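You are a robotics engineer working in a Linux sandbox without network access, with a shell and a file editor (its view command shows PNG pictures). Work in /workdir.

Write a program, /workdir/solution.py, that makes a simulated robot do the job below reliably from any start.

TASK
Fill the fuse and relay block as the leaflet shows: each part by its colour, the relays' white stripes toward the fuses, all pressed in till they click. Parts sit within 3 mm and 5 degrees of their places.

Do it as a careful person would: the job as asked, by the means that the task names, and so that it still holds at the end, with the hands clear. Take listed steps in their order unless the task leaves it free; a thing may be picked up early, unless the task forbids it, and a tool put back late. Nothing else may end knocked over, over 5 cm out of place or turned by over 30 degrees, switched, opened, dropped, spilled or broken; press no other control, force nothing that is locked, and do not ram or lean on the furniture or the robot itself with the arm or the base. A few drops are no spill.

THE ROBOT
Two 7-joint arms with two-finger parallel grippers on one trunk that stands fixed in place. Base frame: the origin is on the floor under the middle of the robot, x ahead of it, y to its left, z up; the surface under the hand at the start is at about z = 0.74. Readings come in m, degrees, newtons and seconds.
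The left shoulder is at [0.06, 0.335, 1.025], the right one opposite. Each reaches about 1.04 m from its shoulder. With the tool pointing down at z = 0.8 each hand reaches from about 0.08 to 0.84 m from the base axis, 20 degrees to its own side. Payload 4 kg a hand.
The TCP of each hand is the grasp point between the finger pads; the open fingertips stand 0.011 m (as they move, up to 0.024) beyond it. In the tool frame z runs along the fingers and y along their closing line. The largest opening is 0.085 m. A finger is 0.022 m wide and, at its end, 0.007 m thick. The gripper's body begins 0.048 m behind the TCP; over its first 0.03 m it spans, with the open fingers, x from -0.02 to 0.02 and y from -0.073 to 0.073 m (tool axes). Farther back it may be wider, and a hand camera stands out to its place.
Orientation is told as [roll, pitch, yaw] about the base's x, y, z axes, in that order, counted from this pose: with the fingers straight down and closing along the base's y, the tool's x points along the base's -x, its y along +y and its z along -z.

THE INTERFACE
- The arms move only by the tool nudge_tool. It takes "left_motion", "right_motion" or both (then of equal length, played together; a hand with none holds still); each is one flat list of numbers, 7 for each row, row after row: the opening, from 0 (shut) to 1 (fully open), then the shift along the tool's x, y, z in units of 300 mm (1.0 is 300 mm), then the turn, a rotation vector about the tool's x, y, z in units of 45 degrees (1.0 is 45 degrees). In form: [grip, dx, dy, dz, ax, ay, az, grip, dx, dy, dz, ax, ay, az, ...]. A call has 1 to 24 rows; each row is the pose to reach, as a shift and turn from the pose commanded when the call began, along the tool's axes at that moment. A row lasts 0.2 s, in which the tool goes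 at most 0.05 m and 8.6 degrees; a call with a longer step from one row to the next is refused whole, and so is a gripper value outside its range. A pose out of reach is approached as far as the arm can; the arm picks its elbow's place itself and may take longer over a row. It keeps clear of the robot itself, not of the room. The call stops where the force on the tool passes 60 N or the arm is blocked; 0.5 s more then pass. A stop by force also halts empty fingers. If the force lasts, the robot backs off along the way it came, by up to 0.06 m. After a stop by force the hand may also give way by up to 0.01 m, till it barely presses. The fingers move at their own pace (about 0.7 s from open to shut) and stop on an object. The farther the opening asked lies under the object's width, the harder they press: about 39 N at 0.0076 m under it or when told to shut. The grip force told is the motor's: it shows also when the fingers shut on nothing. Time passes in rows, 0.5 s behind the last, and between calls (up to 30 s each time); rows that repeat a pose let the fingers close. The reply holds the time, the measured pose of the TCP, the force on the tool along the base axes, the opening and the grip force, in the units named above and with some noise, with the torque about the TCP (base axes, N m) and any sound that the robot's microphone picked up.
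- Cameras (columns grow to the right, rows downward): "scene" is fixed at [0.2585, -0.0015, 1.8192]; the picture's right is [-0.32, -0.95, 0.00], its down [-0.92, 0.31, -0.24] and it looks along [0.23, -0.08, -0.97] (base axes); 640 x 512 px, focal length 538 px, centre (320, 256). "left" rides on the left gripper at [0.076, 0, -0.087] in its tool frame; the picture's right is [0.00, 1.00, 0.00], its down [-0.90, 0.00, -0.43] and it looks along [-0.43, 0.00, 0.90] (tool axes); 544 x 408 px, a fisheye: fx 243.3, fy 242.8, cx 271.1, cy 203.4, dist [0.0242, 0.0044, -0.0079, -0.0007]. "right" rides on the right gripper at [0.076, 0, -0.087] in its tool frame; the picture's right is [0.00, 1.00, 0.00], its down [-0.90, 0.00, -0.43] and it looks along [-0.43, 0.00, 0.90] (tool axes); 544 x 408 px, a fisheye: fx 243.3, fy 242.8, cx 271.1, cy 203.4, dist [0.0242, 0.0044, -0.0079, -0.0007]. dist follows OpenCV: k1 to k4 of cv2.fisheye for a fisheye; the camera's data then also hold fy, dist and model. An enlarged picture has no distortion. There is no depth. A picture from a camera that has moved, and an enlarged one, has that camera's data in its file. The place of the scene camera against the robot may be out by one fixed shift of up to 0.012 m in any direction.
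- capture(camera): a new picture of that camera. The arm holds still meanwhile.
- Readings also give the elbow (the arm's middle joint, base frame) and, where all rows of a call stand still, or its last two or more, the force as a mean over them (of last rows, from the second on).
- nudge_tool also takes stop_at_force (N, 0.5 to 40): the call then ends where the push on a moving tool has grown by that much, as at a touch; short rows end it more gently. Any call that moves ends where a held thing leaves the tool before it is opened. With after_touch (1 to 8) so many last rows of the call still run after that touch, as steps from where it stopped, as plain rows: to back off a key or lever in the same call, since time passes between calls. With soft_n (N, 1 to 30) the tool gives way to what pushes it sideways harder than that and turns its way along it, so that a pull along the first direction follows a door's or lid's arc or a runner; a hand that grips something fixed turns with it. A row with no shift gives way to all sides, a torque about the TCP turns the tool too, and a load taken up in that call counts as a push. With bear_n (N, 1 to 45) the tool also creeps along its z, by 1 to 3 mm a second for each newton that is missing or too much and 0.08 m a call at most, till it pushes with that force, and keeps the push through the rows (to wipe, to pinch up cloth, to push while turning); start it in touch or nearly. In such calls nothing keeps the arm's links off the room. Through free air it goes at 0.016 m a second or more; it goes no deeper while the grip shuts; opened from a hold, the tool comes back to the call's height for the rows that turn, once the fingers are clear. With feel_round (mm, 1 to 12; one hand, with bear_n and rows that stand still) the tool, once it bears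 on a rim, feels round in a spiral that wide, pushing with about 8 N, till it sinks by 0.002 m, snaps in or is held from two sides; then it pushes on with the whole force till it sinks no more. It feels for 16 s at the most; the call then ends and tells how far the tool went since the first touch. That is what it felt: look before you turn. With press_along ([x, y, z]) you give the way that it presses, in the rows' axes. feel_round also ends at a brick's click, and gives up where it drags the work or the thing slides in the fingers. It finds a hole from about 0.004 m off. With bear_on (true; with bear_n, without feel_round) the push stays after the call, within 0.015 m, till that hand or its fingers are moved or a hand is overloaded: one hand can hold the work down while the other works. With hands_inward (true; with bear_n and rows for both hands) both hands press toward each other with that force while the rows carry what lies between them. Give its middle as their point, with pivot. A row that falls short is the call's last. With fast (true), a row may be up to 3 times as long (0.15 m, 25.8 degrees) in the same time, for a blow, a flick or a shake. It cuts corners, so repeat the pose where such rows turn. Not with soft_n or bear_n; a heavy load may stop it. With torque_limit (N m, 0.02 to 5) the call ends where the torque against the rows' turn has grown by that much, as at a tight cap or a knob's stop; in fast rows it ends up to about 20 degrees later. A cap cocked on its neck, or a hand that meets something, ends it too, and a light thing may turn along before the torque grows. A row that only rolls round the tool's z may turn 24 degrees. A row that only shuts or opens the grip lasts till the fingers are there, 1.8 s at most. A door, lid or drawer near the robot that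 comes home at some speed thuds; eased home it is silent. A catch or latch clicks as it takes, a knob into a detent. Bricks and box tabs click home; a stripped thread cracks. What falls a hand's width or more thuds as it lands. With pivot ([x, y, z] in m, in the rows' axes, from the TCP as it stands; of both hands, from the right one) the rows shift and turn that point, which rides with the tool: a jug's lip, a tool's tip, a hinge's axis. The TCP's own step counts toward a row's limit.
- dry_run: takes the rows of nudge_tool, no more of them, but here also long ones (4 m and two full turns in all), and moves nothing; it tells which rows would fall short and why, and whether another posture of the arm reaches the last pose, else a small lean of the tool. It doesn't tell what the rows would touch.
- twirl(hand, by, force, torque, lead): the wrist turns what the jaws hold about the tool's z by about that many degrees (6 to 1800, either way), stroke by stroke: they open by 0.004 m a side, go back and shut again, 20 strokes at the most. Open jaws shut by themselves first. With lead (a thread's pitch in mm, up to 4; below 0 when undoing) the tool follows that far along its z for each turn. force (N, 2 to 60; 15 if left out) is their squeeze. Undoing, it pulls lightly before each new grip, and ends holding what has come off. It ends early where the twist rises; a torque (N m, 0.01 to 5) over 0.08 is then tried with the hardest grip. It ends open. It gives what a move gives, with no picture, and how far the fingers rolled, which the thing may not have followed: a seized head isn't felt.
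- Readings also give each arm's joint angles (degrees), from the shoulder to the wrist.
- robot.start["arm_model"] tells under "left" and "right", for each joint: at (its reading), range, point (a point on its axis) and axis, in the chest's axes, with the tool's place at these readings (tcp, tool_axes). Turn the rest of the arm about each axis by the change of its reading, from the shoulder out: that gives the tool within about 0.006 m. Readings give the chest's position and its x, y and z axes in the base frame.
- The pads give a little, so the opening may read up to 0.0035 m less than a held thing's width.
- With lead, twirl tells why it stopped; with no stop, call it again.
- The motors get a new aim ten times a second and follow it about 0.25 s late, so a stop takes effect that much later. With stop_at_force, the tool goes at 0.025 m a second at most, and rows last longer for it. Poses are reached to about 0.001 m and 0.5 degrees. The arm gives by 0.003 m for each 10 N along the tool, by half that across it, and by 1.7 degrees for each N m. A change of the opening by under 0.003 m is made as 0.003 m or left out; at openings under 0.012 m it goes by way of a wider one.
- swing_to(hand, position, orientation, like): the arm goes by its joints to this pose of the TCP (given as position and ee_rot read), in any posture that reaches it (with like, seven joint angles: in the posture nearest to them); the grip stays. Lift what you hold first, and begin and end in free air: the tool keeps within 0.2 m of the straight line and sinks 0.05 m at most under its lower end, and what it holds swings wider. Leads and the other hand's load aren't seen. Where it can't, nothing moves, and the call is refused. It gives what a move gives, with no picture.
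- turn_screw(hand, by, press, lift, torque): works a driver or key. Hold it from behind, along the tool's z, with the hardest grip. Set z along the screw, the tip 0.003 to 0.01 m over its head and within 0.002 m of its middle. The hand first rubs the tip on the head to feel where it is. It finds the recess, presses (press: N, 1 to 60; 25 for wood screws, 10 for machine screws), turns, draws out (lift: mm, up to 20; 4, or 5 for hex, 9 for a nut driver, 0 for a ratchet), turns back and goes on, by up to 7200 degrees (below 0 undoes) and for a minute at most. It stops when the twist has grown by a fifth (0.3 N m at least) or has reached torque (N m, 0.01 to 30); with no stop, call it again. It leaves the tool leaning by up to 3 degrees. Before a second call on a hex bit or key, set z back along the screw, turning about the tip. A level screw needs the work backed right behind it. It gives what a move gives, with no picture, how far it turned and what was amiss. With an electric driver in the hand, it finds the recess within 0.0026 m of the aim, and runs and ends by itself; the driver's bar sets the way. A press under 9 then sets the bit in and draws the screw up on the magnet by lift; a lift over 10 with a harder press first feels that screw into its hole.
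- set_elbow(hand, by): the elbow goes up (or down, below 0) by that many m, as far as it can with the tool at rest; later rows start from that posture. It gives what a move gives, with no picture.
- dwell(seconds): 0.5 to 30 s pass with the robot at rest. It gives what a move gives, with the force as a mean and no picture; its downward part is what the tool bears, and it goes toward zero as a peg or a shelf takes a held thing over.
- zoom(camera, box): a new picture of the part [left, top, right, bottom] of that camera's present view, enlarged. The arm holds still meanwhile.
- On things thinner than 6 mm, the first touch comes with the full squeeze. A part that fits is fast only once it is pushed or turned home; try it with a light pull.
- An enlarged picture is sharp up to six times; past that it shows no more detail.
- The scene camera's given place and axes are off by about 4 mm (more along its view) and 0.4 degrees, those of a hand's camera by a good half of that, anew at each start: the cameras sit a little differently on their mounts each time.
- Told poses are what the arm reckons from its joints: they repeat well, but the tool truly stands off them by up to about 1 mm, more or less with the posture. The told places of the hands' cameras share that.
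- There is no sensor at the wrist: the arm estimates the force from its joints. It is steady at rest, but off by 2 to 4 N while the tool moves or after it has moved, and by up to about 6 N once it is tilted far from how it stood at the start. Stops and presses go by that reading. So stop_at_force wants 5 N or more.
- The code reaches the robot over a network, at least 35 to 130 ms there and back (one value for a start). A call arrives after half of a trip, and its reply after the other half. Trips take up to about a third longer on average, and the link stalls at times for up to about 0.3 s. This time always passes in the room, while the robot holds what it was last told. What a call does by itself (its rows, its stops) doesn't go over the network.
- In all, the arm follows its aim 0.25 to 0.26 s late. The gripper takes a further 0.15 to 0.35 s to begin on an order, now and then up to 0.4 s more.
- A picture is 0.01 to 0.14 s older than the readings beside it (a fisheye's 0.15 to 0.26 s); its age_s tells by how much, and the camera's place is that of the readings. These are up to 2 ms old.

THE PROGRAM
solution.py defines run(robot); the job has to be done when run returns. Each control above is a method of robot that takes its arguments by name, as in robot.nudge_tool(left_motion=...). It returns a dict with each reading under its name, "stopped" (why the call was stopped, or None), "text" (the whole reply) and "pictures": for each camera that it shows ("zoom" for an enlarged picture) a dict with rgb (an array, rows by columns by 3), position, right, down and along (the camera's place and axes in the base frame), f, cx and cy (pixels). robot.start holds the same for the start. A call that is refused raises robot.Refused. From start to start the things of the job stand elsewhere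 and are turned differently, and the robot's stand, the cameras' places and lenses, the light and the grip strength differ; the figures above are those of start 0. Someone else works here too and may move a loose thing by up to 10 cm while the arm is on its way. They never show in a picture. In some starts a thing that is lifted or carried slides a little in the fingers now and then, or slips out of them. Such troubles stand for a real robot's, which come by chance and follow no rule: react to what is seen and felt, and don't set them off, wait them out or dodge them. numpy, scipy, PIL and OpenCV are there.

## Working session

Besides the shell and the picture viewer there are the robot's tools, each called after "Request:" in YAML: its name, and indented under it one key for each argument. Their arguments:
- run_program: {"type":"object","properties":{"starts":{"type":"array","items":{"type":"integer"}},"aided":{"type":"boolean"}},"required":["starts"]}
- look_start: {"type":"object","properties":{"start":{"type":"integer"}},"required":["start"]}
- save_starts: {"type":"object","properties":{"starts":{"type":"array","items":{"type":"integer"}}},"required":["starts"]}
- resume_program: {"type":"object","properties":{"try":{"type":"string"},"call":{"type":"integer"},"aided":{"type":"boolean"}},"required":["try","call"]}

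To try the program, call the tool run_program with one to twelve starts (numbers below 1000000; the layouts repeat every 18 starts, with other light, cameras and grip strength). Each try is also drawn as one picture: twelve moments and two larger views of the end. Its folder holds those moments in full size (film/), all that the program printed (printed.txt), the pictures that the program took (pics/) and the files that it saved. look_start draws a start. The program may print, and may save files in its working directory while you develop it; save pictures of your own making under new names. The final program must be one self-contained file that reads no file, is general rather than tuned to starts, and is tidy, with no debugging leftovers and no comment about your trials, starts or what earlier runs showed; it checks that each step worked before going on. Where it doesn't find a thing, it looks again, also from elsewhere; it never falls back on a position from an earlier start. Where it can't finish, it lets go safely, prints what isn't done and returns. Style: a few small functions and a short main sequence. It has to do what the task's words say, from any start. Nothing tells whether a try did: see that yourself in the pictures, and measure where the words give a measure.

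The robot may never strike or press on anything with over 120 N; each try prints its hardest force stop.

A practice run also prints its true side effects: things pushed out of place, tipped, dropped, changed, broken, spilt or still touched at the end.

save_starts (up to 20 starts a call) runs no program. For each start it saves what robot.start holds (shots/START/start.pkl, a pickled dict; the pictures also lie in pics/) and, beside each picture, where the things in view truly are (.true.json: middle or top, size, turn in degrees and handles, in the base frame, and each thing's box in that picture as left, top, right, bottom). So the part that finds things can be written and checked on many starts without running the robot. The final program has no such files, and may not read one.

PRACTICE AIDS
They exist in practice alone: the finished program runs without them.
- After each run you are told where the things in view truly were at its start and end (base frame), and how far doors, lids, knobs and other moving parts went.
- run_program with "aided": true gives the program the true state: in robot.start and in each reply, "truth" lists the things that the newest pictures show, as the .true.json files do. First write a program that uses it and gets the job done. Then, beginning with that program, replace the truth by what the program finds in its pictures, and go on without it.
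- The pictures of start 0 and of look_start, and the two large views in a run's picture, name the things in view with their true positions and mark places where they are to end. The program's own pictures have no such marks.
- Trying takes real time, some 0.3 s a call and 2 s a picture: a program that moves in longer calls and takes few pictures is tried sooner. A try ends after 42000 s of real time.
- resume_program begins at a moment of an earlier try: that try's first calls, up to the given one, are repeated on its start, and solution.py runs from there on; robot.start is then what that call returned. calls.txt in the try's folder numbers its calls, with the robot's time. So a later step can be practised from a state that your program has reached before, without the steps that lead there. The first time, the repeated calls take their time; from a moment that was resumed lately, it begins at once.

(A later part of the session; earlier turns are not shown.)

```bash
cd /workdir/dev; python strip.py; wc -l final.py; sed -n 1,330p final.py
```

```text
unused globals set()
unused attrs set()
1612 lines; longest 135 ; long functions [(21, 'find_parts'), (22, 'find_fixture'), (22, 'postures'), (24, 'calibrate'), (25, 'take'), (26, 'grasp_costs'), (27, 'press'), (29, 'insert')]
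1612 final.py
import copy
import functools
import itertools

import cv2
import numpy as np
from scipy.optimize import least_squares, linear_sum_assignment
from scipy.spatial import ConvexHull
from scipy.spatial.transform import Rotation
from scipy.special import expit

X, Y, Z = np.eye(3)


# ---------------------------------------------------------------- geometry

def unit(v):
    return v / np.linalg.norm(v, axis=-1, keepdims=True)


def turn(axis, degrees):
    return Rotation.from_rotvec(np.radians(degrees) * np.asarray(axis, float)).as_matrix()


def pose(rotation=np.eye(3), place=(0, 0, 0)):
    T = np.eye(4)
    T[:3, :3], T[:3, 3] = rotation, place
    return T


def inverse(T):
    return np.linalg.inv(T)


def shifted(T, by):
    return pose(T[:3, :3], T[:3, 3] + by)


def apply(T, points):
    """Points moved by a pose, or by each of many."""
    return points @ np.swapaxes(T[..., :3, :3], -1, -2) + (T[:3, 3] if T.ndim == 2 else T[..., None, :3, 3])


def gap(A, B):
    """Shift (m) and turn (rotation vector, degrees) that take pose A to pose B, in the base axes."""
    return B[:3, 3] - A[:3, 3], Rotation.from_matrix(B[:3, :3] @ A[:3, :3].T).as_rotvec(degrees=True)


def line(A, B, count=400):
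    """Poses evenly spaced from A to B."""
    shift, twist = (np.outer(np.linspace(0, 1, count), change) for change in gap(A, B))
    path = np.tile(A, (count, 1, 1))
    path[:, :3, :3] = Rotation.from_rotvec(twist, degrees=True).as_matrix() @ A[:3, :3]
    path[:, :3, 3] += shift
    return path


def box(x, y, z, paint='body', cut=0.0, cuts='xy xz yz'):
    """A convex solid as (planes, paint). Sides are half sizes or ranges in mm; `cuts` names the chamfered edges."""
    spans = [(-s, s) if np.isscalar(s) else sorted(s) for s in (x, y, z)]
    faces = {(name, sign): np.append(sign * axis, sign * span[sign > 0])
             for name, axis, span in zip('xyz', np.eye(3), spans) for sign in (-1, 1)}
    planes = list(faces.values())
    for pair in cuts.split() if cut else ():
        for a, b in itertools.product((-1, 1), (-1,) if pair.endswith('-') else (-1, 1)):
            planes.append((faces[pair[0], a] + faces[pair[1], b] - [0, 0, 0, cut]) / np.sqrt(2))
    return np.array(planes) * [1, 1, 1, 0.001], paint


def placed(solid, T):
    normals = solid[0][:, :3] @ T[:3, :3].T
    return np.column_stack([normals, solid[0][:, 3] + normals @ T[:3, 3]]), solid[1]


def outside(planes, points):
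    """How far points lie outside a convex solid (a lower bound; below zero inside)."""
    return (points @ planes[:, :3].T - planes[:, 3]).max(-1)


def clip(planes, origins, directions):
    """Where lines enter and leave a convex solid."""
    rate = directions @ planes[:, :3].T
    room = planes[:, 3] - origins @ planes[:, :3].T + 1e-9
    reach = room / np.where(np.abs(rate) < 1e-9, 1e-12, rate)
    leaving = rate > -1e-9
    return np.where(leaving, -np.inf, reach).max(-1), np.where(leaving, reach, np.inf).min(-1)


def edges_of(planes):
    """The edges of a convex solid: both ends and the two faces' normals."""
    i, j = np.triu_indices(len(planes), 1)
    meet = np.abs((planes[i, :3] * planes[j, :3]).sum(1)) < 0.999
    a, b = planes[i[meet]], planes[j[meet]]
    along = unit(np.cross(a[:, :3], b[:, :3]))
    heights = np.column_stack([a[:, 3], b[:, 3], np.zeros(len(a))])
    origin = np.linalg.solve(np.stack([a[:, :3], b[:, :3], along], 1), heights[..., None])[..., 0]
    first, last = clip(planes, origin, along)
    real = last - first > 1e-5
    ends = [origin[real] + t[real, None] * along[real] for t in (first, last)]
    return ends[0], ends[1], a[real, :3], b[real, :3]


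def hidden(solids, points, eye):
    rays = eye - points
    blocked = np.zeros(len(points), bool)
    for planes, _ in solids:
        first, last = clip(planes, points, rays)
        blocked |= (np.minimum(last, 1) - np.maximum(first, 0)) * np.linalg.norm(rays, axis=1) > 5e-5
    return blocked


def clearance(moving, poses, fixed, enough=0.006):
    """The least gap between boxes carried in each of many poses and fixed boxes; below zero where they overlap."""
    def measures(solids):
        planes = np.array([planes[:6] for planes, _ in solids])
        axes, high, low = planes[:, 1::2, :3], planes[:, 1::2, 3], -planes[:, ::2, 3]
        return axes, np.einsum('ni,nij->nj', (high + low) / 2, axes), (high - low) / 2
    own_axes, own_centres, own_halves = measures(moving)
    centres, gaps = apply(poses, own_centres), np.full(len(poses), enough)
    reach, flat = np.linalg.norm(own_halves, axis=1) + enough, centres.reshape(-1, 3)
    for axes, centre, half in zip(*measures(fixed)):
        offsets = ((flat - centre) @ axes.T).reshape(centres.shape)
        k, j = np.nonzero(((np.abs(offsets) - half).clip(0) ** 2).sum(2) < reach ** 2)
        turned = own_axes[j] @ poses[k, :3, :3].transpose(0, 2, 1) @ axes.T
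        crossed = np.cross(turned[:, :, None], np.eye(3)).reshape(-1, 9, 3)
        ways = np.concatenate([turned, np.broadcast_to(np.eye(3), turned.shape), unit(crossed + 1e-9)], 1)
        spans = np.abs(ways) @ half + (np.abs(ways @ turned.transpose(0, 2, 1)) * own_halves[j, None]).sum(2)
        np.minimum.at(gaps, k, (np.abs((ways * offsets[k, j, None]).sum(2)) - spans).max(1))
    return gaps


class Shape:
    """A union of convex solids stacked along z, with points sampled along its edges."""

    def __init__(self, solids, step=0.0015):
        self.solids = solids
        found = [edges_of(planes) for planes, _ in solids]
        self.hulls = [np.unique(np.concatenate(edges[:2]).round(6), axis=0) for edges in found]
        self.corners = np.concatenate(self.hulls)
        self.radius = np.linalg.norm(self.corners, axis=1).max()
        self.paints = list(dict.fromkeys(paint for _, paint in solids))
        sharp = [edges for edges, (_, paint) in zip(found, solids) if paint != 'wires']
        a, b, n1, n2 = (np.concatenate(column) for column in zip(*sharp))
        counts = (np.linalg.norm(b - a, axis=1) / step - 0.4).astype(int).clip(0)
        edge = np.repeat(np.arange(len(a)), counts)
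        share = np.concatenate([(np.arange(n) + 1) / (n + 1) for n in counts])
        self.points = a[edge] + share[:, None] * (b - a)[edge]
        self.tangents = unit(b - a)[edge]
        self.normals = n1[edge], n2[edge]

    def seen_from(self, eye):
        """The edge points that show from a place in the shape's frame, and which of them are on an outline."""
        rays = unit(eye - self.points)
        facing = [(n * rays).sum(1) > 0.03 for n in self.normals]
        index = np.flatnonzero(facing[0] | facing[1])
        index = index[~hidden(self.solids, self.points[index], eye)]
        return index, (facing[0] != facing[1])[index]


# ---------------------------------------------------------------- pictures

def balance(rgb):
    """The gains that make the table, which fills most of a hand's first picture, a middling grey."""
    pixels = cv2.blur(rgb.astype(np.float32), (5, 5)).reshape(-1, 3)
    return 160 / np.median(pixels[pixels[:, 1] > np.median(pixels[:, 1])], 0)


class View:
    """An undistorted picture with its camera's pose (x right, y down, z along)."""

    def __init__(self, picture, gains=1):
        axes = np.column_stack([picture[name] for name in ('right', 'down', 'along')])
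        self.told = pose(Rotation.from_matrix(axes).as_matrix(), picture['position'])
        self.adjust(np.eye(4))
        self.f, self.centre = picture['f'], np.array([picture['cx'], picture['cy']]) - 0.5
        tone = np.log(cv2.GaussianBlur(picture['rgb'].astype(np.float32), (0, 0), 0.8) * gains + 25)
        self.image, self.size, self.blockers = (1e4 * tone).astype(np.uint16), np.array(tone.shape[1::-1]), []
        plain = tone[::4, ::4].reshape(-1, 3)
        plain = plain[np.ptp(plain, axis=1) < max(0.12, np.percentile(np.ptp(plain, axis=1), 5))]
        self.white = np.median(plain[plain[:, 1] >= np.percentile(plain[:, 1], 40)], 0)

    def adjust(self, mount, white=None):
        """Corrects for how the camera truly sits and for the tone that the table usually has in it."""
        self.pose = self.told @ mount
        self.eye = self.pose[:3, 3]
        if white is not None:
            self.white = white + np.clip(self.white[1] - white[1], -0.1, 0.1)

    def past(self, solids):
        """The same view, with what these solids hide left out."""
        view = copy.copy(self)
        view.blockers = self.blockers + solids
        return view

    def project(self, points):
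        local = (points - self.eye) @ self.pose[:3, :3]
        return self.centre + self.f * local[..., :2] / np.maximum(local[..., 2:], 1e-3)

    def scale(self, points):
        """Pixels for a metre at these points."""
        return self.f / np.maximum((points - self.eye) @ self.pose[:3, 2], 1e-3)

    def shows(self, points, border=3):
        pixels = self.project(points)
        inside = ((pixels > border) & (pixels < self.size - 1 - border)).all(-1)
        inside[inside] = ~hidden(self.blockers, points[inside], self.eye)
        return inside

    def sample(self, pixels):
        flat = pixels.reshape(len(pixels), -1, 2).astype(np.float32)
        values = cv2.remap(self.image, flat, None, cv2.INTER_LINEAR, borderMode=cv2.BORDER_REPLICATE)
        return values.reshape(*pixels.shape[:-1], 3) * np.float32(1e-4) - self.white

    def tones(self, points):
        return self.sample(self.project(points))

    def colours(self, points):
        """Red over green, blue over green and brightness at these points, as logarithms against the table's."""
        red, green, blue = np.moveaxis(self.tones(points), -1, 0)
        return np.stack([red - green, blue - green, np.maximum(np.maximum(red, green), blue)], -1)


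def find_edges(view, points, tangents, reach):
    """Searches across model edges for steps in colour.

    Gives the way across each edge, the step's distance along it (m) and how clear it is (0 to 1)."""
    pixels, scale = view.project(points), view.scale(points)
    along = unit(view.project(points + 1e-4 * tangents) - pixels + 1e-9)
    across = along[:, ::-1] * [-1, 1]
    half = int(2.5 * reach * np.median(scale)) + 4
    steps = np.arange(-half, half + 1)
    grid = (pixels[:, None, None] + steps[:, None, None] * across[:, None, None]
            + np.array([-3, -1.5, 0, 1.5, 3])[:, None] * along[:, None, None])
    profile = view.sample(grid).mean(2)
    slope = np.linalg.norm(profile[:, 2:] - profile[:, :-2], axis=2)
    before, peak, after = slope[:, :-2], slope[:, 1:-1], slope[:, 2:]
    place = (steps[2:-2] + 0.5 * (after - before) / np.maximum(2 * peak - before - after, 1e-6)) / scale[:, None]
    clear = np.where((peak >= before) & (peak > after), peak ** 2 / (peak ** 2 + 0.07 ** 2), 0)
    best = (clear * np.exp(-0.5 * (place / reach) ** 2)).argmax(1)[:, None]
    offset, clear = (np.take_along_axis(a, best, 1)[:, 0] for a in (place, clear))
    ways = across @ view.pose[:3, :2].T
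    ways -= ((across * (pixels - view.centre)).sum(1) / view.f)[:, None] * view.pose[:3, 2]
    return ways, np.where(clear > 0, offset, 0), clear


def pulls(shape, T, view, reach):
    """Weighted equations for the small motion (see `lever`) that takes a shape onto its edges in one picture."""
    points, outline, ways, offset, clear = match(shape, T, view, reach)
    weight = np.sqrt(clear * np.where(outline, 1, 0.5) / (1 + (offset / reach / 0.6) ** 2)) / (0.0001 + reach / 2)
    return np.hstack([ways, np.cross(points, ways)]) * weight[:, None], offset * weight


def lever(T):
    """Turns a small shift (m) and turn (degrees) in a frame's axes into a motion about the base's origin."""
    R = np.radians(T[:3, :3])
    return np.block([[T[:3, :3], np.cross(T[:3, 3], R.T).T], [np.zeros((3, 3)), R]])


def motion(step):
    return pose(Rotation.from_rotvec(step[3:6], degrees=True).as_matrix(), step[:3])


def solve(equations, slack, drift):
    """The least-squares step, for unknowns that have drifted from their first values and are held to them by `slack`."""
    rows, sides = zip(*equations, (np.diag(1 / np.array(slack)), -np.array(drift) / slack))
    return np.linalg.lstsq(np.vstack(rows) * slack, np.concatenate(sides), rcond=None)[0] * slack


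def fit(shape, T, views, reaches, slack=(0.01,) * 3 + (20,) * 3, axes=np.eye(3)):
    """Moves a shape onto its edges in the pictures. `slack` is how far it may go along and about `axes` (m, degrees)."""
    drift = np.zeros(6 + 3 * len(views))
    slack = np.append(slack, np.full(3 * len(views), 0.0002 if len(views) > 1 else 1e-6))
    for reach in reaches:
        frame, equations = pose(axes, T[:3, 3]), []
        for view, own in zip(views, np.eye(len(views))):
            rows, sides = pulls(shape, T, view, reach)
            equations.append((np.hstack([rows @ lever(frame), np.kron(own, rows[:, :3])]), sides))
        step = solve(equations, slack, drift)
        drift[:6] += step[:6]
        T = frame @ motion(step) @ inverse(frame) @ T
    return T


def match(shape, T, view, reach):
    index, outline = shape.seen_from(apply(inverse(T), view.eye))
    shown = view.shows(apply(T, shape.points[index]))
    points = apply(T, shape.points[index[shown]])
    if not len(points):
        return points, np.zeros(0, bool), points, np.zeros(0), np.zeros(0)
    return points, outline[shown], *find_edges(view, points, shape.tangents[index[shown]] @ T[:3, :3].T, reach)


def agreement(shape, T, views, reach=0.0004, creases=0.0):
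    """The share of the shape's visible outline that lies on edges in the pictures; inner edges count by `creases`."""
    _, outline, _, offset, clear = (np.concatenate(column) for column in zip(*(match(shape, T, view, reach) for view in views)))
    weights = np.where(outline, 1, creases)
    return weights @ (clear * np.exp(-0.5 * (offset / reach) ** 2)) / max(weights.sum(), 20)


# ---------------------------------------------------------------- the arms

POINTING_DOWN = np.diag([-1.0, 1.0, -1.0])
WIDEST = 0.0852
PLANNED, NEEDED = 7, 4  # degrees to spare in each joint


class Trouble(Exception):
    """A step did not work."""


def upright(yaw, place, tilt=0):
    """A pose of the tool that points down, or leans toward its camera's side."""
    return pose(turn(Z, yaw) @ turn(Y, -tilt) @ POINTING_DOWN, place)


def spin(axis, angles):
    """Turns about one axis by many angles (radians)."""
    cross, angles = np.cross(np.eye(3), axis), angles[..., None, None]
    return np.eye(3) + np.sin(angles) * cross + (1 - np.cos(angles)) * (cross @ cross)


class Chain:
    """The kinematics of one arm."""

    def __init__(self, model, chest):
        self.at, self.limits = np.array(model['at']), np.array(model['range'])
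        self.points, self.axes = apply(chest, np.array(model['point'])), np.array(model['axis']) @ chest[:3, :3].T
        self.tool = chest @ pose(np.array(model['tool_axes']).T, model['tcp'])
        joints, straight = self.forward(np.zeros((1, 7)))
        self.shoulder = joints[0, 1]
```

```bash
cd /workdir/dev; sed -n 330,760p final.py
```

```text
        self.shoulder = joints[0, 1]
        self.lengths = np.diff(np.append(joints[0, 1::2, 2], straight[0, 2, 3]))
        self.straight = straight[0, :3, :3]
        self.side = -np.sign(self.axes[0, 2])

    def forward(self, angles):
        """The joints' places and the tool's pose for each row of joint angles."""
        T, joints = np.tile(np.eye(4), (len(angles), 1, 1)), []
        for point, axis, change in zip(self.points, self.axes, np.radians(angles - self.at).T):
            joints.append(T[:, :3, :3] @ point + T[:, :3, 3])
            link = np.tile(np.eye(4), (len(angles), 1, 1))
            link[:, :3, :3] = spin(unit(axis), change)
            link[:, :3, 3] = point - link[:, :3, :3] @ point
            T = T @ link
        return np.stack(joints, 1), T @ self.tool

    def postures(self, poses, margin=NEEDED):
        """Joint angles that reach each pose, one row for each swivel of the elbow, and how awkward each is."""
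        upper, fore, hand = self.lengths
        span = (poses[:, :3, 3] - hand * poses[:, :3, 2] - self.shoulder)[:, None]
        distance, way = np.linalg.norm(span, axis=2, keepdims=True), unit(span)
        foot = ((upper ** 2 - fore ** 2 + distance ** 2) / (2 * distance)).clip(-upper, upper)
        swivel, up = np.radians(np.arange(-50, 51, 10))[:, None], unit(Z - way[..., 2:] * way)
        elbow = foot * way + np.sqrt(upper ** 2 - foot ** 2) * (np.cos(swivel) * up + np.sin(swivel) * np.cross(way, up))
        R, angles = np.eye(3), []
        for link in (elbow, span - elbow, poses[:, None, :3, 2]):
            x, y, z = np.moveaxis((unit(link)[..., None, :] @ R)[..., 0, :], -1, 0)
            angles += [np.arctan2(y, x), np.arccos(z.clip(-1, 1))]
            R = R @ spin(Z, angles[-2]) @ spin(Y, angles[-1])
        roll = np.swapaxes(R, -1, -2) @ poses[:, None, :3, :3] @ self.straight.T
        angles.append(np.arctan2(roll[..., 1, 0], roll[..., 0, 0]))
        angles = np.degrees(np.stack(angles, -1)) * [-self.side, 1, self.side, 1, self.side, 1, self.side]
        room = np.minimum(angles - self.limits[:, 0], self.limits[:, 1] - angles)
        room[..., 3] *= 1.5
        room[..., [3, 5]] = np.minimum(room[..., [3, 5]], angles[..., [3, 5]] - 12)
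        stretch = ((30 - angles[..., 3]) / 14).clip(0)
        cost = swivel[:, 0] ** 2 + 2 * ((1 - room / 30).clip(0) ** 2).sum(-1) + 4 * stretch ** 2
        return angles, np.where(room.min(-1) > margin, cost, np.inf)

    def strain(self, poses, lift, margin=PLANNED):
        """How awkward it is to reach each pose and to rise from it."""
        (low, cost), (high, more) = self.postures(poses, margin), self.postures(pose(place=lift * Z) @ poses, margin)
        return np.where(np.abs(high - low).max(-1) < 70, np.maximum(cost, more), np.inf).min(1)

    def reaches(self, T):
        return np.isfinite(self.postures(T[None])[1]).any()

    def posture(self, T):
        angles, cost = self.postures(T[None])
        return angles[0, cost.argmin()]


class Arm:
    """One arm with its gripper and camera."""

    def __init__(self, robot, name):
        self.robot, self.name = robot, name
        start = robot.start
        self.chain = Chain(start['arm_model'][name], pose(np.array(start['chest axes']).T, start['chest position']))
        self.side, self.lens = self.chain.side, start['pictures'][name]
        self.gains, self.mount, self.white = balance(self.lens['rgb']), np.eye(4), None
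        self.opening, self.clicks = WIDEST, 0
        self.read(start)
        self.camera = inverse(self.pose) @ View(self.lens).pose
        self.home = upright(-90 * self.side, (0.45, 0.5 * self.side, 1.0))

    def read(self, reply):
        def reading(what):
            return np.array(reply[f'{self.name}_{what}'])
        self.pose = pose(Rotation.from_euler('xyz', reading('ee_rot'), degrees=True).as_matrix() @ POINTING_DOWN,
                         reading('position'))
        self.angles, self.force, self.width = reading('joint angles'), reading('contact_force'), reading('grip_width')
        self.clicks += any(sound in str(reply.get('heard')) for sound in ('snap', 'click'))
        return reply.get('stopped')

    def holds(self):
        return self.opening == 0 and self.width > 0.003

    def contorted(self):
        return min(self.angles[1], self.angles[5]) < 0

    def at(self, T, reach=0.004, angle=3):
        shift, twist = gap(self.pose, T)
        return np.linalg.norm(shift) < reach and np.linalg.norm(twist) < angle

    def play(self, steps, **options):
        """Runs rows given as (shift, turn) in the base axes; gives the reason if it was stopped."""
        R = self.pose[:3, :3]
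        rows = [[self.opening / WIDEST, *(shift @ R / 0.3), *(twist @ R / 45)] for shift, twist in steps]
        return self.read(self.robot.nudge_tool(**{f'{self.name}_motion': np.ravel(rows).tolist()}, **options))

    def follow(self, path, pace=0.04, **options):
        """Goes along a dense path of poses, easing out at the end; gives the reason if it was stopped."""
        turns = Rotation.from_matrix(path[1:, :3, :3] @ path[:-1, :3, :3].transpose(0, 2, 1)).magnitude()
        lengths = np.maximum(np.linalg.norm(np.diff(path[:, :3, 3], axis=0), axis=1) / pace, np.degrees(turns) / 7)
        run = np.append(0, np.cumsum(lengths + 1e-9))
        count = int(run[-1]) + 1
        marks = np.append(np.arange(1, count), [count - 0.3, count, count]) / count * run[-1]
        rows = path[np.searchsorted(run, marks - 1e-12).clip(0, len(path) - 1)]
        for batch in np.array_split(rows, (len(rows) + 21) // 22):
            steps = [gap(self.pose, T) for T in batch]
            if np.linalg.norm(steps[0][0]) > 0.049 or np.linalg.norm(steps[0][1]) > 8.5:
                return 'fell behind'
            stopped = self.play(steps, **options)
            if stopped:
                return stopped

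    def move(self, goal, **options):
        return self.follow(line(self.pose, goal), **options)

    def settle(self, goal):
        """A short, careful move that is repeated until it is exact."""
        for _ in range(3):
            if self.at(goal, 0.06, 25) and not self.at(goal, 0.0004, 0.35) and self.move(goal, pace=0.005, stop_at_force=15):
                raise Trouble('the hand met something')
        if not self.at(goal, 0.002, 2):
            raise Trouble('the hand is not where it should be')

    def rise(self, height, pace=0.015):
        return self.move(shifted(self.pose, height * Z), pace=pace)

    def route(self, start, goal, via):
        """A path on which the hand turns the way that its joints allow: straight through `via`, or as the joints go."""
        share = np.linspace(0, 1, 1000)
        path = self.chain.forward(self.angles + share[:, None] * (self.chain.posture(goal) - self.angles))[1]
        shift, twist = (np.outer(1 - share, a) + np.outer(share, b) for a, b in zip(gap(path[0], start), gap(path[-1], goal)))
        path[:, :3, :3] = Rotation.from_rotvec(twist, degrees=True).as_matrix() @ path[:, :3, :3]
        path[:, :3, 3] += shift
        if via is not None:
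            places = np.array([start[:3, 3], *via, goal[:3, 3]])
            run = np.append(0, np.cumsum(np.linalg.norm(np.diff(places, axis=0), axis=1) + 1e-6))
            path[:, :3, 3] = np.column_stack([np.interp(share * run[-1], run, column) for column in places.T])
        path[:, 2, 3] = path[:, 2, 3].clip(min(start[2, 3], goal[2, 3]))
        return path

    def swing(self, goal):
        tilt = Rotation.from_matrix(goal[:3, :3] @ POINTING_DOWN).as_euler('xyz', degrees=True)
        return self.read(self.robot.swing_to(hand=self.name, position=goal[:3, 3].tolist(), orientation=tilt.tolist(),
                                             like=self.chain.posture(goal).tolist()))

    def grip(self, opening):
        opening = float(np.clip(opening, 0, WIDEST))
        if opening != self.opening:
            self.opening = opening
            self.play([(np.zeros(3), np.zeros(3))] * 2)

    def bear(self, newtons, shifts, **options):
        """Presses straight down with a force, while going through these sideways shifts."""
        steps = [(shift, np.zeros(3)) for shift in shifts]
        return self.play(steps, bear_n=newtons, press_along=(-self.pose[2, :3]).tolist(), **options)

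    def push(self, newtons, calm):
        """Presses straight down with a force. The arm bends outward under load, so it is drawn back to match.

        `calm` is the force that was read before the touch."""
        outward = unit((self.pose[:3, 3] - self.chain.shoulder) * [1, 1, 0])
        shift = 0.0004 * (self.force - calm) * [1, 1, 0] - 0.00022 * (newtons - self.force[2]) * outward
        return self.bear(newtons, np.outer([0.3, 0.6, 0.85, 1, 1, 1], shift))

    def ease(self, calm):
        """Takes the push off, so that the hand does not jump when it comes free."""
        if self.force[2] > calm[2] + 5:
            self.push(float(np.clip(calm[2] + 3, 3, 8)), calm)

    def look(self, centre, radius):
        """An enlarged picture of the space round a place."""
        local = apply(inverse(self.pose @ self.camera), centre + radius * np.vstack([np.eye(3), -np.eye(3)]))
        aside = np.hypot(local[:, 0], local[:, 1]) + 1e-9
        angle = np.arctan2(aside, local[:, 2])
        bent = angle * np.polyval(np.append(self.lens['dist'][::-1], 1), angle ** 2)
        pixels = local[:, :2] * (self.lens['f'] * bent / aside)[:, None] + [self.lens['cx'], self.lens['cy']]
        size = self.lens['rgb'].shape[1::-1]
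        low, high = np.clip(pixels.min(0), 0, np.subtract(size, 30)), np.clip(pixels.max(0), 30, size)
        reply = self.robot.zoom(camera=self.name, box=[int(v) for v in (*low, *high + 0.99)])
        view = View(reply['pictures']['zoom'], self.gains)
        view.adjust(self.mount, self.white)
        view.blockers = [placed(solid, self.pose) for solid in hand_solids(self.width)[:7]]
        return view


# ---------------------------------------------------------------- the things (sizes in mm)

def around(centre, half):
    return centre - half, centre + half


TABLE, TRAY_TOP, BLOCK_TOP = 0.74, 0.758, 0.785
RELAY_PINS = [(8.4, 0, False), (-7.5, 0, True), (0, 8.4, True), (0, -8.4, True)]
SHAPES = {
    'relay': Shape([box(14, 14, 13.5, cut=1.5),
                    box((-12.2, -7.5), 11.8, (13.5, 13.8), 'white'), box((-4.4, 12.2), 8.8, (13.5, 13.8), 'label'),
                    *[box(around(x, 3.2 if lengthwise else 0.4), around(y, 0.4 if lengthwise else 3.2), (-24.5, -13.5),
                          'brass', 1.2, 'xz-' if lengthwise else 'yz-') for x, y, lengthwise in RELAY_PINS]]),
    'blade': Shape([box(13.5, 3.75, (-11, 8), cut=0.8), box(14.6, 4.65, (7, 11), cut=0.8),
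                    box(7, 3.5, (11, 11.3), 'label'),
                    *[box(around(x, 4), 0.4, (-23, -11), 'steel', 1.3, 'xz-') for x in (-8, 8)]]),
    'cartridge': Shape([box(7.52, 9.02, 14.52, cut=1.3, cuts='xz- yz-'), box(3.1, 6, (14.52, 15.1), 'label')]),
    'plug': Shape([box(18, 10, 13, cut=2), box(11, 6.1, (-25, -13), cut=1.3, cuts='xz- yz-'),
                   *[box(around(x, 1.8), 6, (13, 28), 'wires') for x in (-9.3, 0, 9.3)]]),
}
SOCKETS = {
    'relay': [(56, 92 - 46 * k) for k in range(5)],
    'blade': [(0, 95 - 38 * k) for k in range(6)],
    'cartridge': [(-54, 92 - 46 * k) for k in range(5)],
    'plug': [(40, -143), (-40, -143)],
}
PLAN = {
    'relay': ['black', 'blue', 'grey', 'black', 'blue'],
    'blade': ['yellow', 'red', 'green', 'orange', 'yellow', 'blue'],
    'cartridge': ['green', 'pink', 'yellow', 'pink', 'red'],
    'plug': ['white', 'brown'],
}


def block_face():
    def patch(x, y, long, wide, layer, paint):
        return box(around(x, long), around(y, wide), (0.01 * layer - 0.01, 0.01 * layer), paint)
    pads = {'relay': (15, 15), 'blade': (15.1, 6.1), 'cartridge': (13.05, 13.05), 'plug': (15.55, 15.55)}
    solids = [box(85, (-169, 120.5), (-0.1, 0))]
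    solids += [patch(*place, *pads[kind], 2, 'pad') for kind in SOCKETS for place in SOCKETS[kind]]
    solids += [patch(x + dx, y + dy, *((3.8, 1.3) if lengthwise else (1.3, 3.8)), 4, 'body')
               for x, y in SOCKETS['relay'] for dx, dy, lengthwise in RELAY_PINS]
    solids += [patch(x + dx, y, 4.7, 1.3, 4, 'body') for x, y in SOCKETS['blade'] for dx in (-8, 8)]
    return Shape(solids, step=0.003)


LEAN = pose(turn(Y, 30))
SHAPES.update(block=block_face(), tray=Shape([box(85, 85, (-18, 0))], step=0.005),
              leaflet=Shape([placed(box((0, 0.1), *sides), LEAN) for sides in (
                  (210, (2, 8)), ((-210, -204), (8, 60)), ((204, 210), (8, 60)))], step=0.004))
BODIES = {
    'relay': [box(14, 14, 13.5), box((-11, 9), 9, (-24.5, -13.5))],
    'blade': [box(14.2, 4.4, 11), box(12, 0.5, (-23, -11))],
    'cartridge': [box(7.55, 9.05, 14.55)],
    'plug': [box(18, 10, 13), box(11, 6.1, (-25, -13)), box(11, 6, (13, 28))],
    'block': [box(85, (-169, 121), (-45, 0)), box(88, (-160, 112), (-45, -4)),
              *[box(around(x, 10), (-186, 138), (-45, -40)) for x in (-50, 50)],
              *[box(around(x, 5.5), (-183, 135), (-45, -35)) for x in (-50, 50)]],
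    'tray': [box(85, 85, (-18, 0))],
    'leaflet': [placed(box((-4, 8), 215, (0, 302)), LEAN), box((0, 195), 215, (0, 4))],
}


def tip_reach(width):
    """How far the fingertips stand beyond the TCP at an opening (m)."""
    return 0.024 - 0.057 + np.sqrt(0.057 ** 2 - (width / 2 - 0.0063) ** 2)


def hand_solids(width, spread=0.0):
    """Boxes round the gripper, with the fingers anywhere between an opening and `spread` wider on each side."""
    half, tip, more = 500 * width, 1000 * tip_reach(width), 1000 * spread
    fingers = [box(x, (side * (half + y[0]), side * (half + y[1] + more)), (tip + z[0], tip + z[1]))
               for x, y, z in [(11, (0, 7.5), (-37.5, 0)), (7.5, (7.5, 14.5), (-38, -4)), (14, (0, 32), (-60, -37))]
               for side in (-1, 1)]
    return fingers + [box(19.5, 68, (-90, -35)), box(41, 41, (-190, -75)), box(45, 45, (-370, -190)),
                      box((38, 103), 17, (-122, -82)), box((-58, -30), 19, (-127, -82)), box((0, 80), 48, (-170, -140))]


# ---------------------------------------------------------------- finding things

FLAT = (0.01, 0.01, 1e-5, 0.001, 0.001, 5)
LYING = (0.005, 0.005, 0.0003, 1, 1, 10)
LEANING = (0.005, 0.005, 0.003, 10, 10, 10)
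IN_HAND = (0.004, 0.0007, 0.004, 1, 8, 1)
IN_SOCKET = (0.001, 0.001, 0.004, 3, 3, 2)
SLIGHT = (0.0007, 0.0007, 0.0007, 0.05, 0.05, 0.2)
DOUBT = 22
FIXTURES = {  # the height of the face that is sought, its yaws, and how far its origin may lie from a seed
    'block': (BLOCK_TOP, range(0, 360, 5), 0.18),
    'tray': (TRAY_TOP, range(0, 90, 5), 0.1),
    'leaflet': (TABLE, range(-20, 21), 0.1),
}
PLAIN = (-0.07, 0.07), (-0.09, 0.1)
PAINTS = {  # ranges of the three values of View.colours
    'red': [((0.42, 2), (-0.28, 0.1), (-2, 2))],
    'pink': [((0.17, 0.55), (0.06, 0.35), (-2, 2)), ((0.4, 0.7), (0.18, 0.45), (-2, -0.2))],
    'blue': [((-0.7, -0.1), (0.17, 0.8), (-2, 2))],
    'green': [((-1.3, -0.17), (-0.9, -0.1), (-2, 2))],
    'yellow': [((0.0, 0.24), (-2, -0.48), (-0.45, 2))],
    'orange': [((0.28, 0.7), (-1.5, -0.32), (-0.5, 2))],
    'brown': [((0.17, 0.4), (-0.34, -0.07), (-2, 0.05))],
    'tan': [((0.06, 0.2), (-0.4, -0.12), (-0.55, 2))],
    'brass': [((0.04, 0.3), (-0.9, -0.22), (-2, -0.05))],
    'black': [(*PLAIN, (-3, -0.45))],
    'grey': [(*PLAIN, (-0.5, 0.1))],
    'pad': [(*PLAIN, (-0.42, -0.03))],
    'white': [(*PLAIN, (0.03, 2))],
    'table': [(*PLAIN, (-0.5, 2))],
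    'plain': [(*PLAIN, (-3, 2))],
}
PAINTS['label'] = PAINTS['steel'] = PAINTS['plain']
PAINTS['wires'] = PAINTS['red'] + PAINTS['yellow'] + PAINTS['brass'] + PAINTS['black']


def likeness(colours, paint):
    """How well colours pass for a paint, from 0 to 1."""
    low, high = np.moveaxis(np.array(PAINTS[paint], np.float32), -1, 0)
    excess = np.maximum(low - colours[..., None, :], colours[..., None, :] - high) / np.float32([0.015, 0.015, 0.04])
    return expit(-excess.max(-1).min(-1))


def edge_field(image, faint):
    """Edges as vectors of twice their angle, so that either side may be the brighter."""
    dx, dy = (cv2.Sobel(image, cv2.CV_32F, *order, scale=1 / 4).reshape(*image.shape[:2], -1) for order in ((1, 0), (0, 1)))
    xx, yy, xy = (np.einsum('ijk,ijk->ij', a, b) for a, b in ((dx, dx), (dy, dy), (dx, dy)))
    return np.dstack([xx - yy, 2 * xy]) / (xx + yy + faint ** 2)[..., None]


def level_grid(centre, count, pixel):
    steps = (np.arange(count) - (count - 1) / 2) * pixel
    return centre + np.dstack([*np.meshgrid(steps, steps), np.zeros((count, count))])


def laid_flat(points, eye):
    """Where the lines of sight to some points meet the plane z = 0."""
    return eye[:2] + (points[..., :2] - eye[:2]) * eye[2] / np.maximum(eye[2] - points[..., 2:], 0.3 * eye[2])


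def stencils(shape, poses, eye, count, pixel):
    """Draws a shape's paints and edges in many poses, as seen from `eye` and laid flat on a grid in the plane z = 0."""
    canvas = np.zeros((len(poses), 2 * count, 2 * count, 4), np.uint8)
    heights = ((eye - poses[:, :3, 3]) * poses[:, :3, 2]).sum(1)
    outlines = [(16 * (2 * laid_flat(apply(poses, hull), eye) / pixel + count - 0.5)).round().astype(np.int32)
                for hull in shape.hulls]
    depths = [np.maximum(hull[:, 2].min() - heights, heights - hull[:, 2].max()) for hull in shape.hulls]
    inks = [tuple(255 * (paint == other) for other in shape.paints) for _, paint in shape.solids]
    for k, order in enumerate(np.argsort(depths, 0)[::-1].T):
        for solid in order:
            cv2.fillConvexPoly(canvas[k], cv2.convexHull(outlines[solid][k]), inks[solid], shift=4)
    sheet = cv2.resize(canvas.reshape(-1, 2 * count, 4), None, fx=0.5, fy=0.5, interpolation=cv2.INTER_AREA)
    sheet = sheet[..., :len(shape.paints)] / np.float32(255)
    return np.dstack([sheet, edge_field(sheet, 0.5)]).reshape(len(poses), -1)


def evidence(thing, view, grid, pixel, known):
    """What each point of a grid says for each of a thing's paints, and for an edge."""
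    paints, colours, counts = SHAPES[thing.kind].paints, view.colours(grid), unexplained(view, grid, known)
    gains = [likeness(colours, thing.colour if paint == 'body' else paint) for paint in paints]
    gains = [gain - max(0.4, (gain * counts).sum() / (counts.sum() + 1), paint == 'steel') for gain, paint in zip(gains, paints)]
    edges = edge_field(view.tones(grid), 0.1) * max(0.6, 0.0015 / pixel)
    return (np.dstack([*gains, edges]) * counts[..., None]).astype(np.float32)


def votes(thing, poses, views, centre, pixel, span=0, known=()):
    """Scores (mm²) of a thing in many poses, each shifted over the level by up to `span` grid steps."""
    shape, total = SHAPES[thing.kind], np.zeros((len(poses), 2 * span + 1, 2 * span + 1))
    for view in views:
        plane = pose(Rotation.align_vectors(Z if span else unit(view.eye - centre), Z)[0].as_matrix(), centre)
        local, eye = inverse(plane) @ poses, apply(inverse(plane), view.eye)
        count = 2 * int(min(np.abs(laid_flat(apply(local, shape.corners), eye)).max(), 3 * shape.radius) / pixel + 3)
        maps = evidence(thing, view, apply(plane, level_grid(np.zeros(3), count + 2 * span, pixel)), pixel, known)
        windows = np.lib.stride_tricks.sliding_window_view(maps, (count, count, maps.shape[2]))
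        for batch in np.array_split(np.arange(len(poses)), min(len(poses), len(poses) * count ** 2 // 300000 + 1)):
            drawn = stencils(shape, local[batch], eye, count, pixel)
            for k, row in enumerate(windows):
                total[batch, k] += drawn @ row.reshape(len(row), -1).T
    return total.reshape(len(poses), -1) * (1000 * pixel) ** 2 / len(views)


def unexplained(view, points, known):
    """Which points show in a view and neither before nor behind a known thing."""
    free = view.shows(points + 0.006 * unit(view.eye - points))
    behind = view.eye + 1.5 * (points[free] - view.eye)
    free[free] = ~hidden([solid for thing in known for solid in thing.solids(0.001)], behind, view.eye)
    return free


class Thing:
    def __init__(self, kind, colour, T=None):
        self.kind, self.colour, self.pose = kind, colour, T
        self.seated, self.socket, self.held = False, None, None
        self.tries, self.misses = 0, []  # where it lies now: tries to take it, and the tool's axes in those that failed
        self.detours = []  # grasps with which it did not get to where it was to go

    def __str__(self):
        return f'{self.colour} {self.kind}'

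    def solids(self, grown=0.0):
        return [placed((planes + [0, 0, 0, grown], paint), self.pose) for planes, paint in BODIES[self.kind]]

    def load(self):
        """Its solids in the frame of the tool that holds it."""
        return [placed(solid, self.held) for solid in BODIES[self.kind]]

    def left_at(self, T):
        self.pose, self.held, self.misses, self.tries = T, None, [], 0


def rests(kind, levels, tilts=(0, 90, 180), rolls=90, step=10):
    """The ways in which a part may lie on these levels, about the origin."""
    corners, poses = SHAPES[kind].corners, []
    full = 360 if kind == 'relay' else 180
    for tilt, level in itertools.product(tilts, levels):
        for roll in range(0, full, rolls) if tilt % 180 else (0,):
            R = turn(Y, tilt) @ turn(Z, roll)
            heights = {level - (corners @ R[2]).min()}
            if tilt == 0 and level > TABLE:
                heights.add(level + BODIES[kind][0][0][4, 3])
            poses += [pose(turn(Z, yaw) @ R, height * Z)
                      for height in heights for yaw in range(0, 360 if tilt % 180 else full, step)]
    return np.array(poses)


def guesses(thing, poses, views, seed, pixel, span, known=(), most=6):
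    """The best few unlike poses of a thing near a place, with their scores."""
    poses = pose(place=seed * [1, 1, 0]) @ poses
    scores = votes(thing, poses, views, seed, pixel, span, known)
    shifts = level_grid(np.zeros(3), 2 * span + 1, pixel).reshape(-1, 3)[scores.argmax(1)]
    best = []
    for k in np.argsort(-scores.max(1)):
        T = shifted(poses[k], shifts[k])
        if all(np.trace(T[:3, :3].T @ other[:3, :3]) < 2.8 or abs(T[2, 3] - other[2, 3]) > 0.003 for _, other in best):
            best.append((scores[k].max(), T))
        if len(best) == most:
            break
    return best


def views_of(views, place, known, most=4):
    """The best clear views of a place, no two from the same spot."""
    def margin(view):
        pixel = view.project(place)
        return min(pixel.min(), (view.size - pixel).min()) / view.scale(place)

    def worth(view):
        return view.scale(place) * min(margin(view), 0.03) ** 2 * view.past(solids).shows(spots).mean() ** 2
    solids, spots, chosen = screens(known, place), level_grid(place, 5, 0.007), []
    spots[..., 2] = level_under(spots, known) + 0.01
    for view in sorted((view for view in views if margin(view) > 0.005 and worth(view)), key=worth, reverse=True):
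        if all(np.linalg.norm(view.eye - other.eye) > 0.02 for other in chosen):
            chosen.append(view)
```

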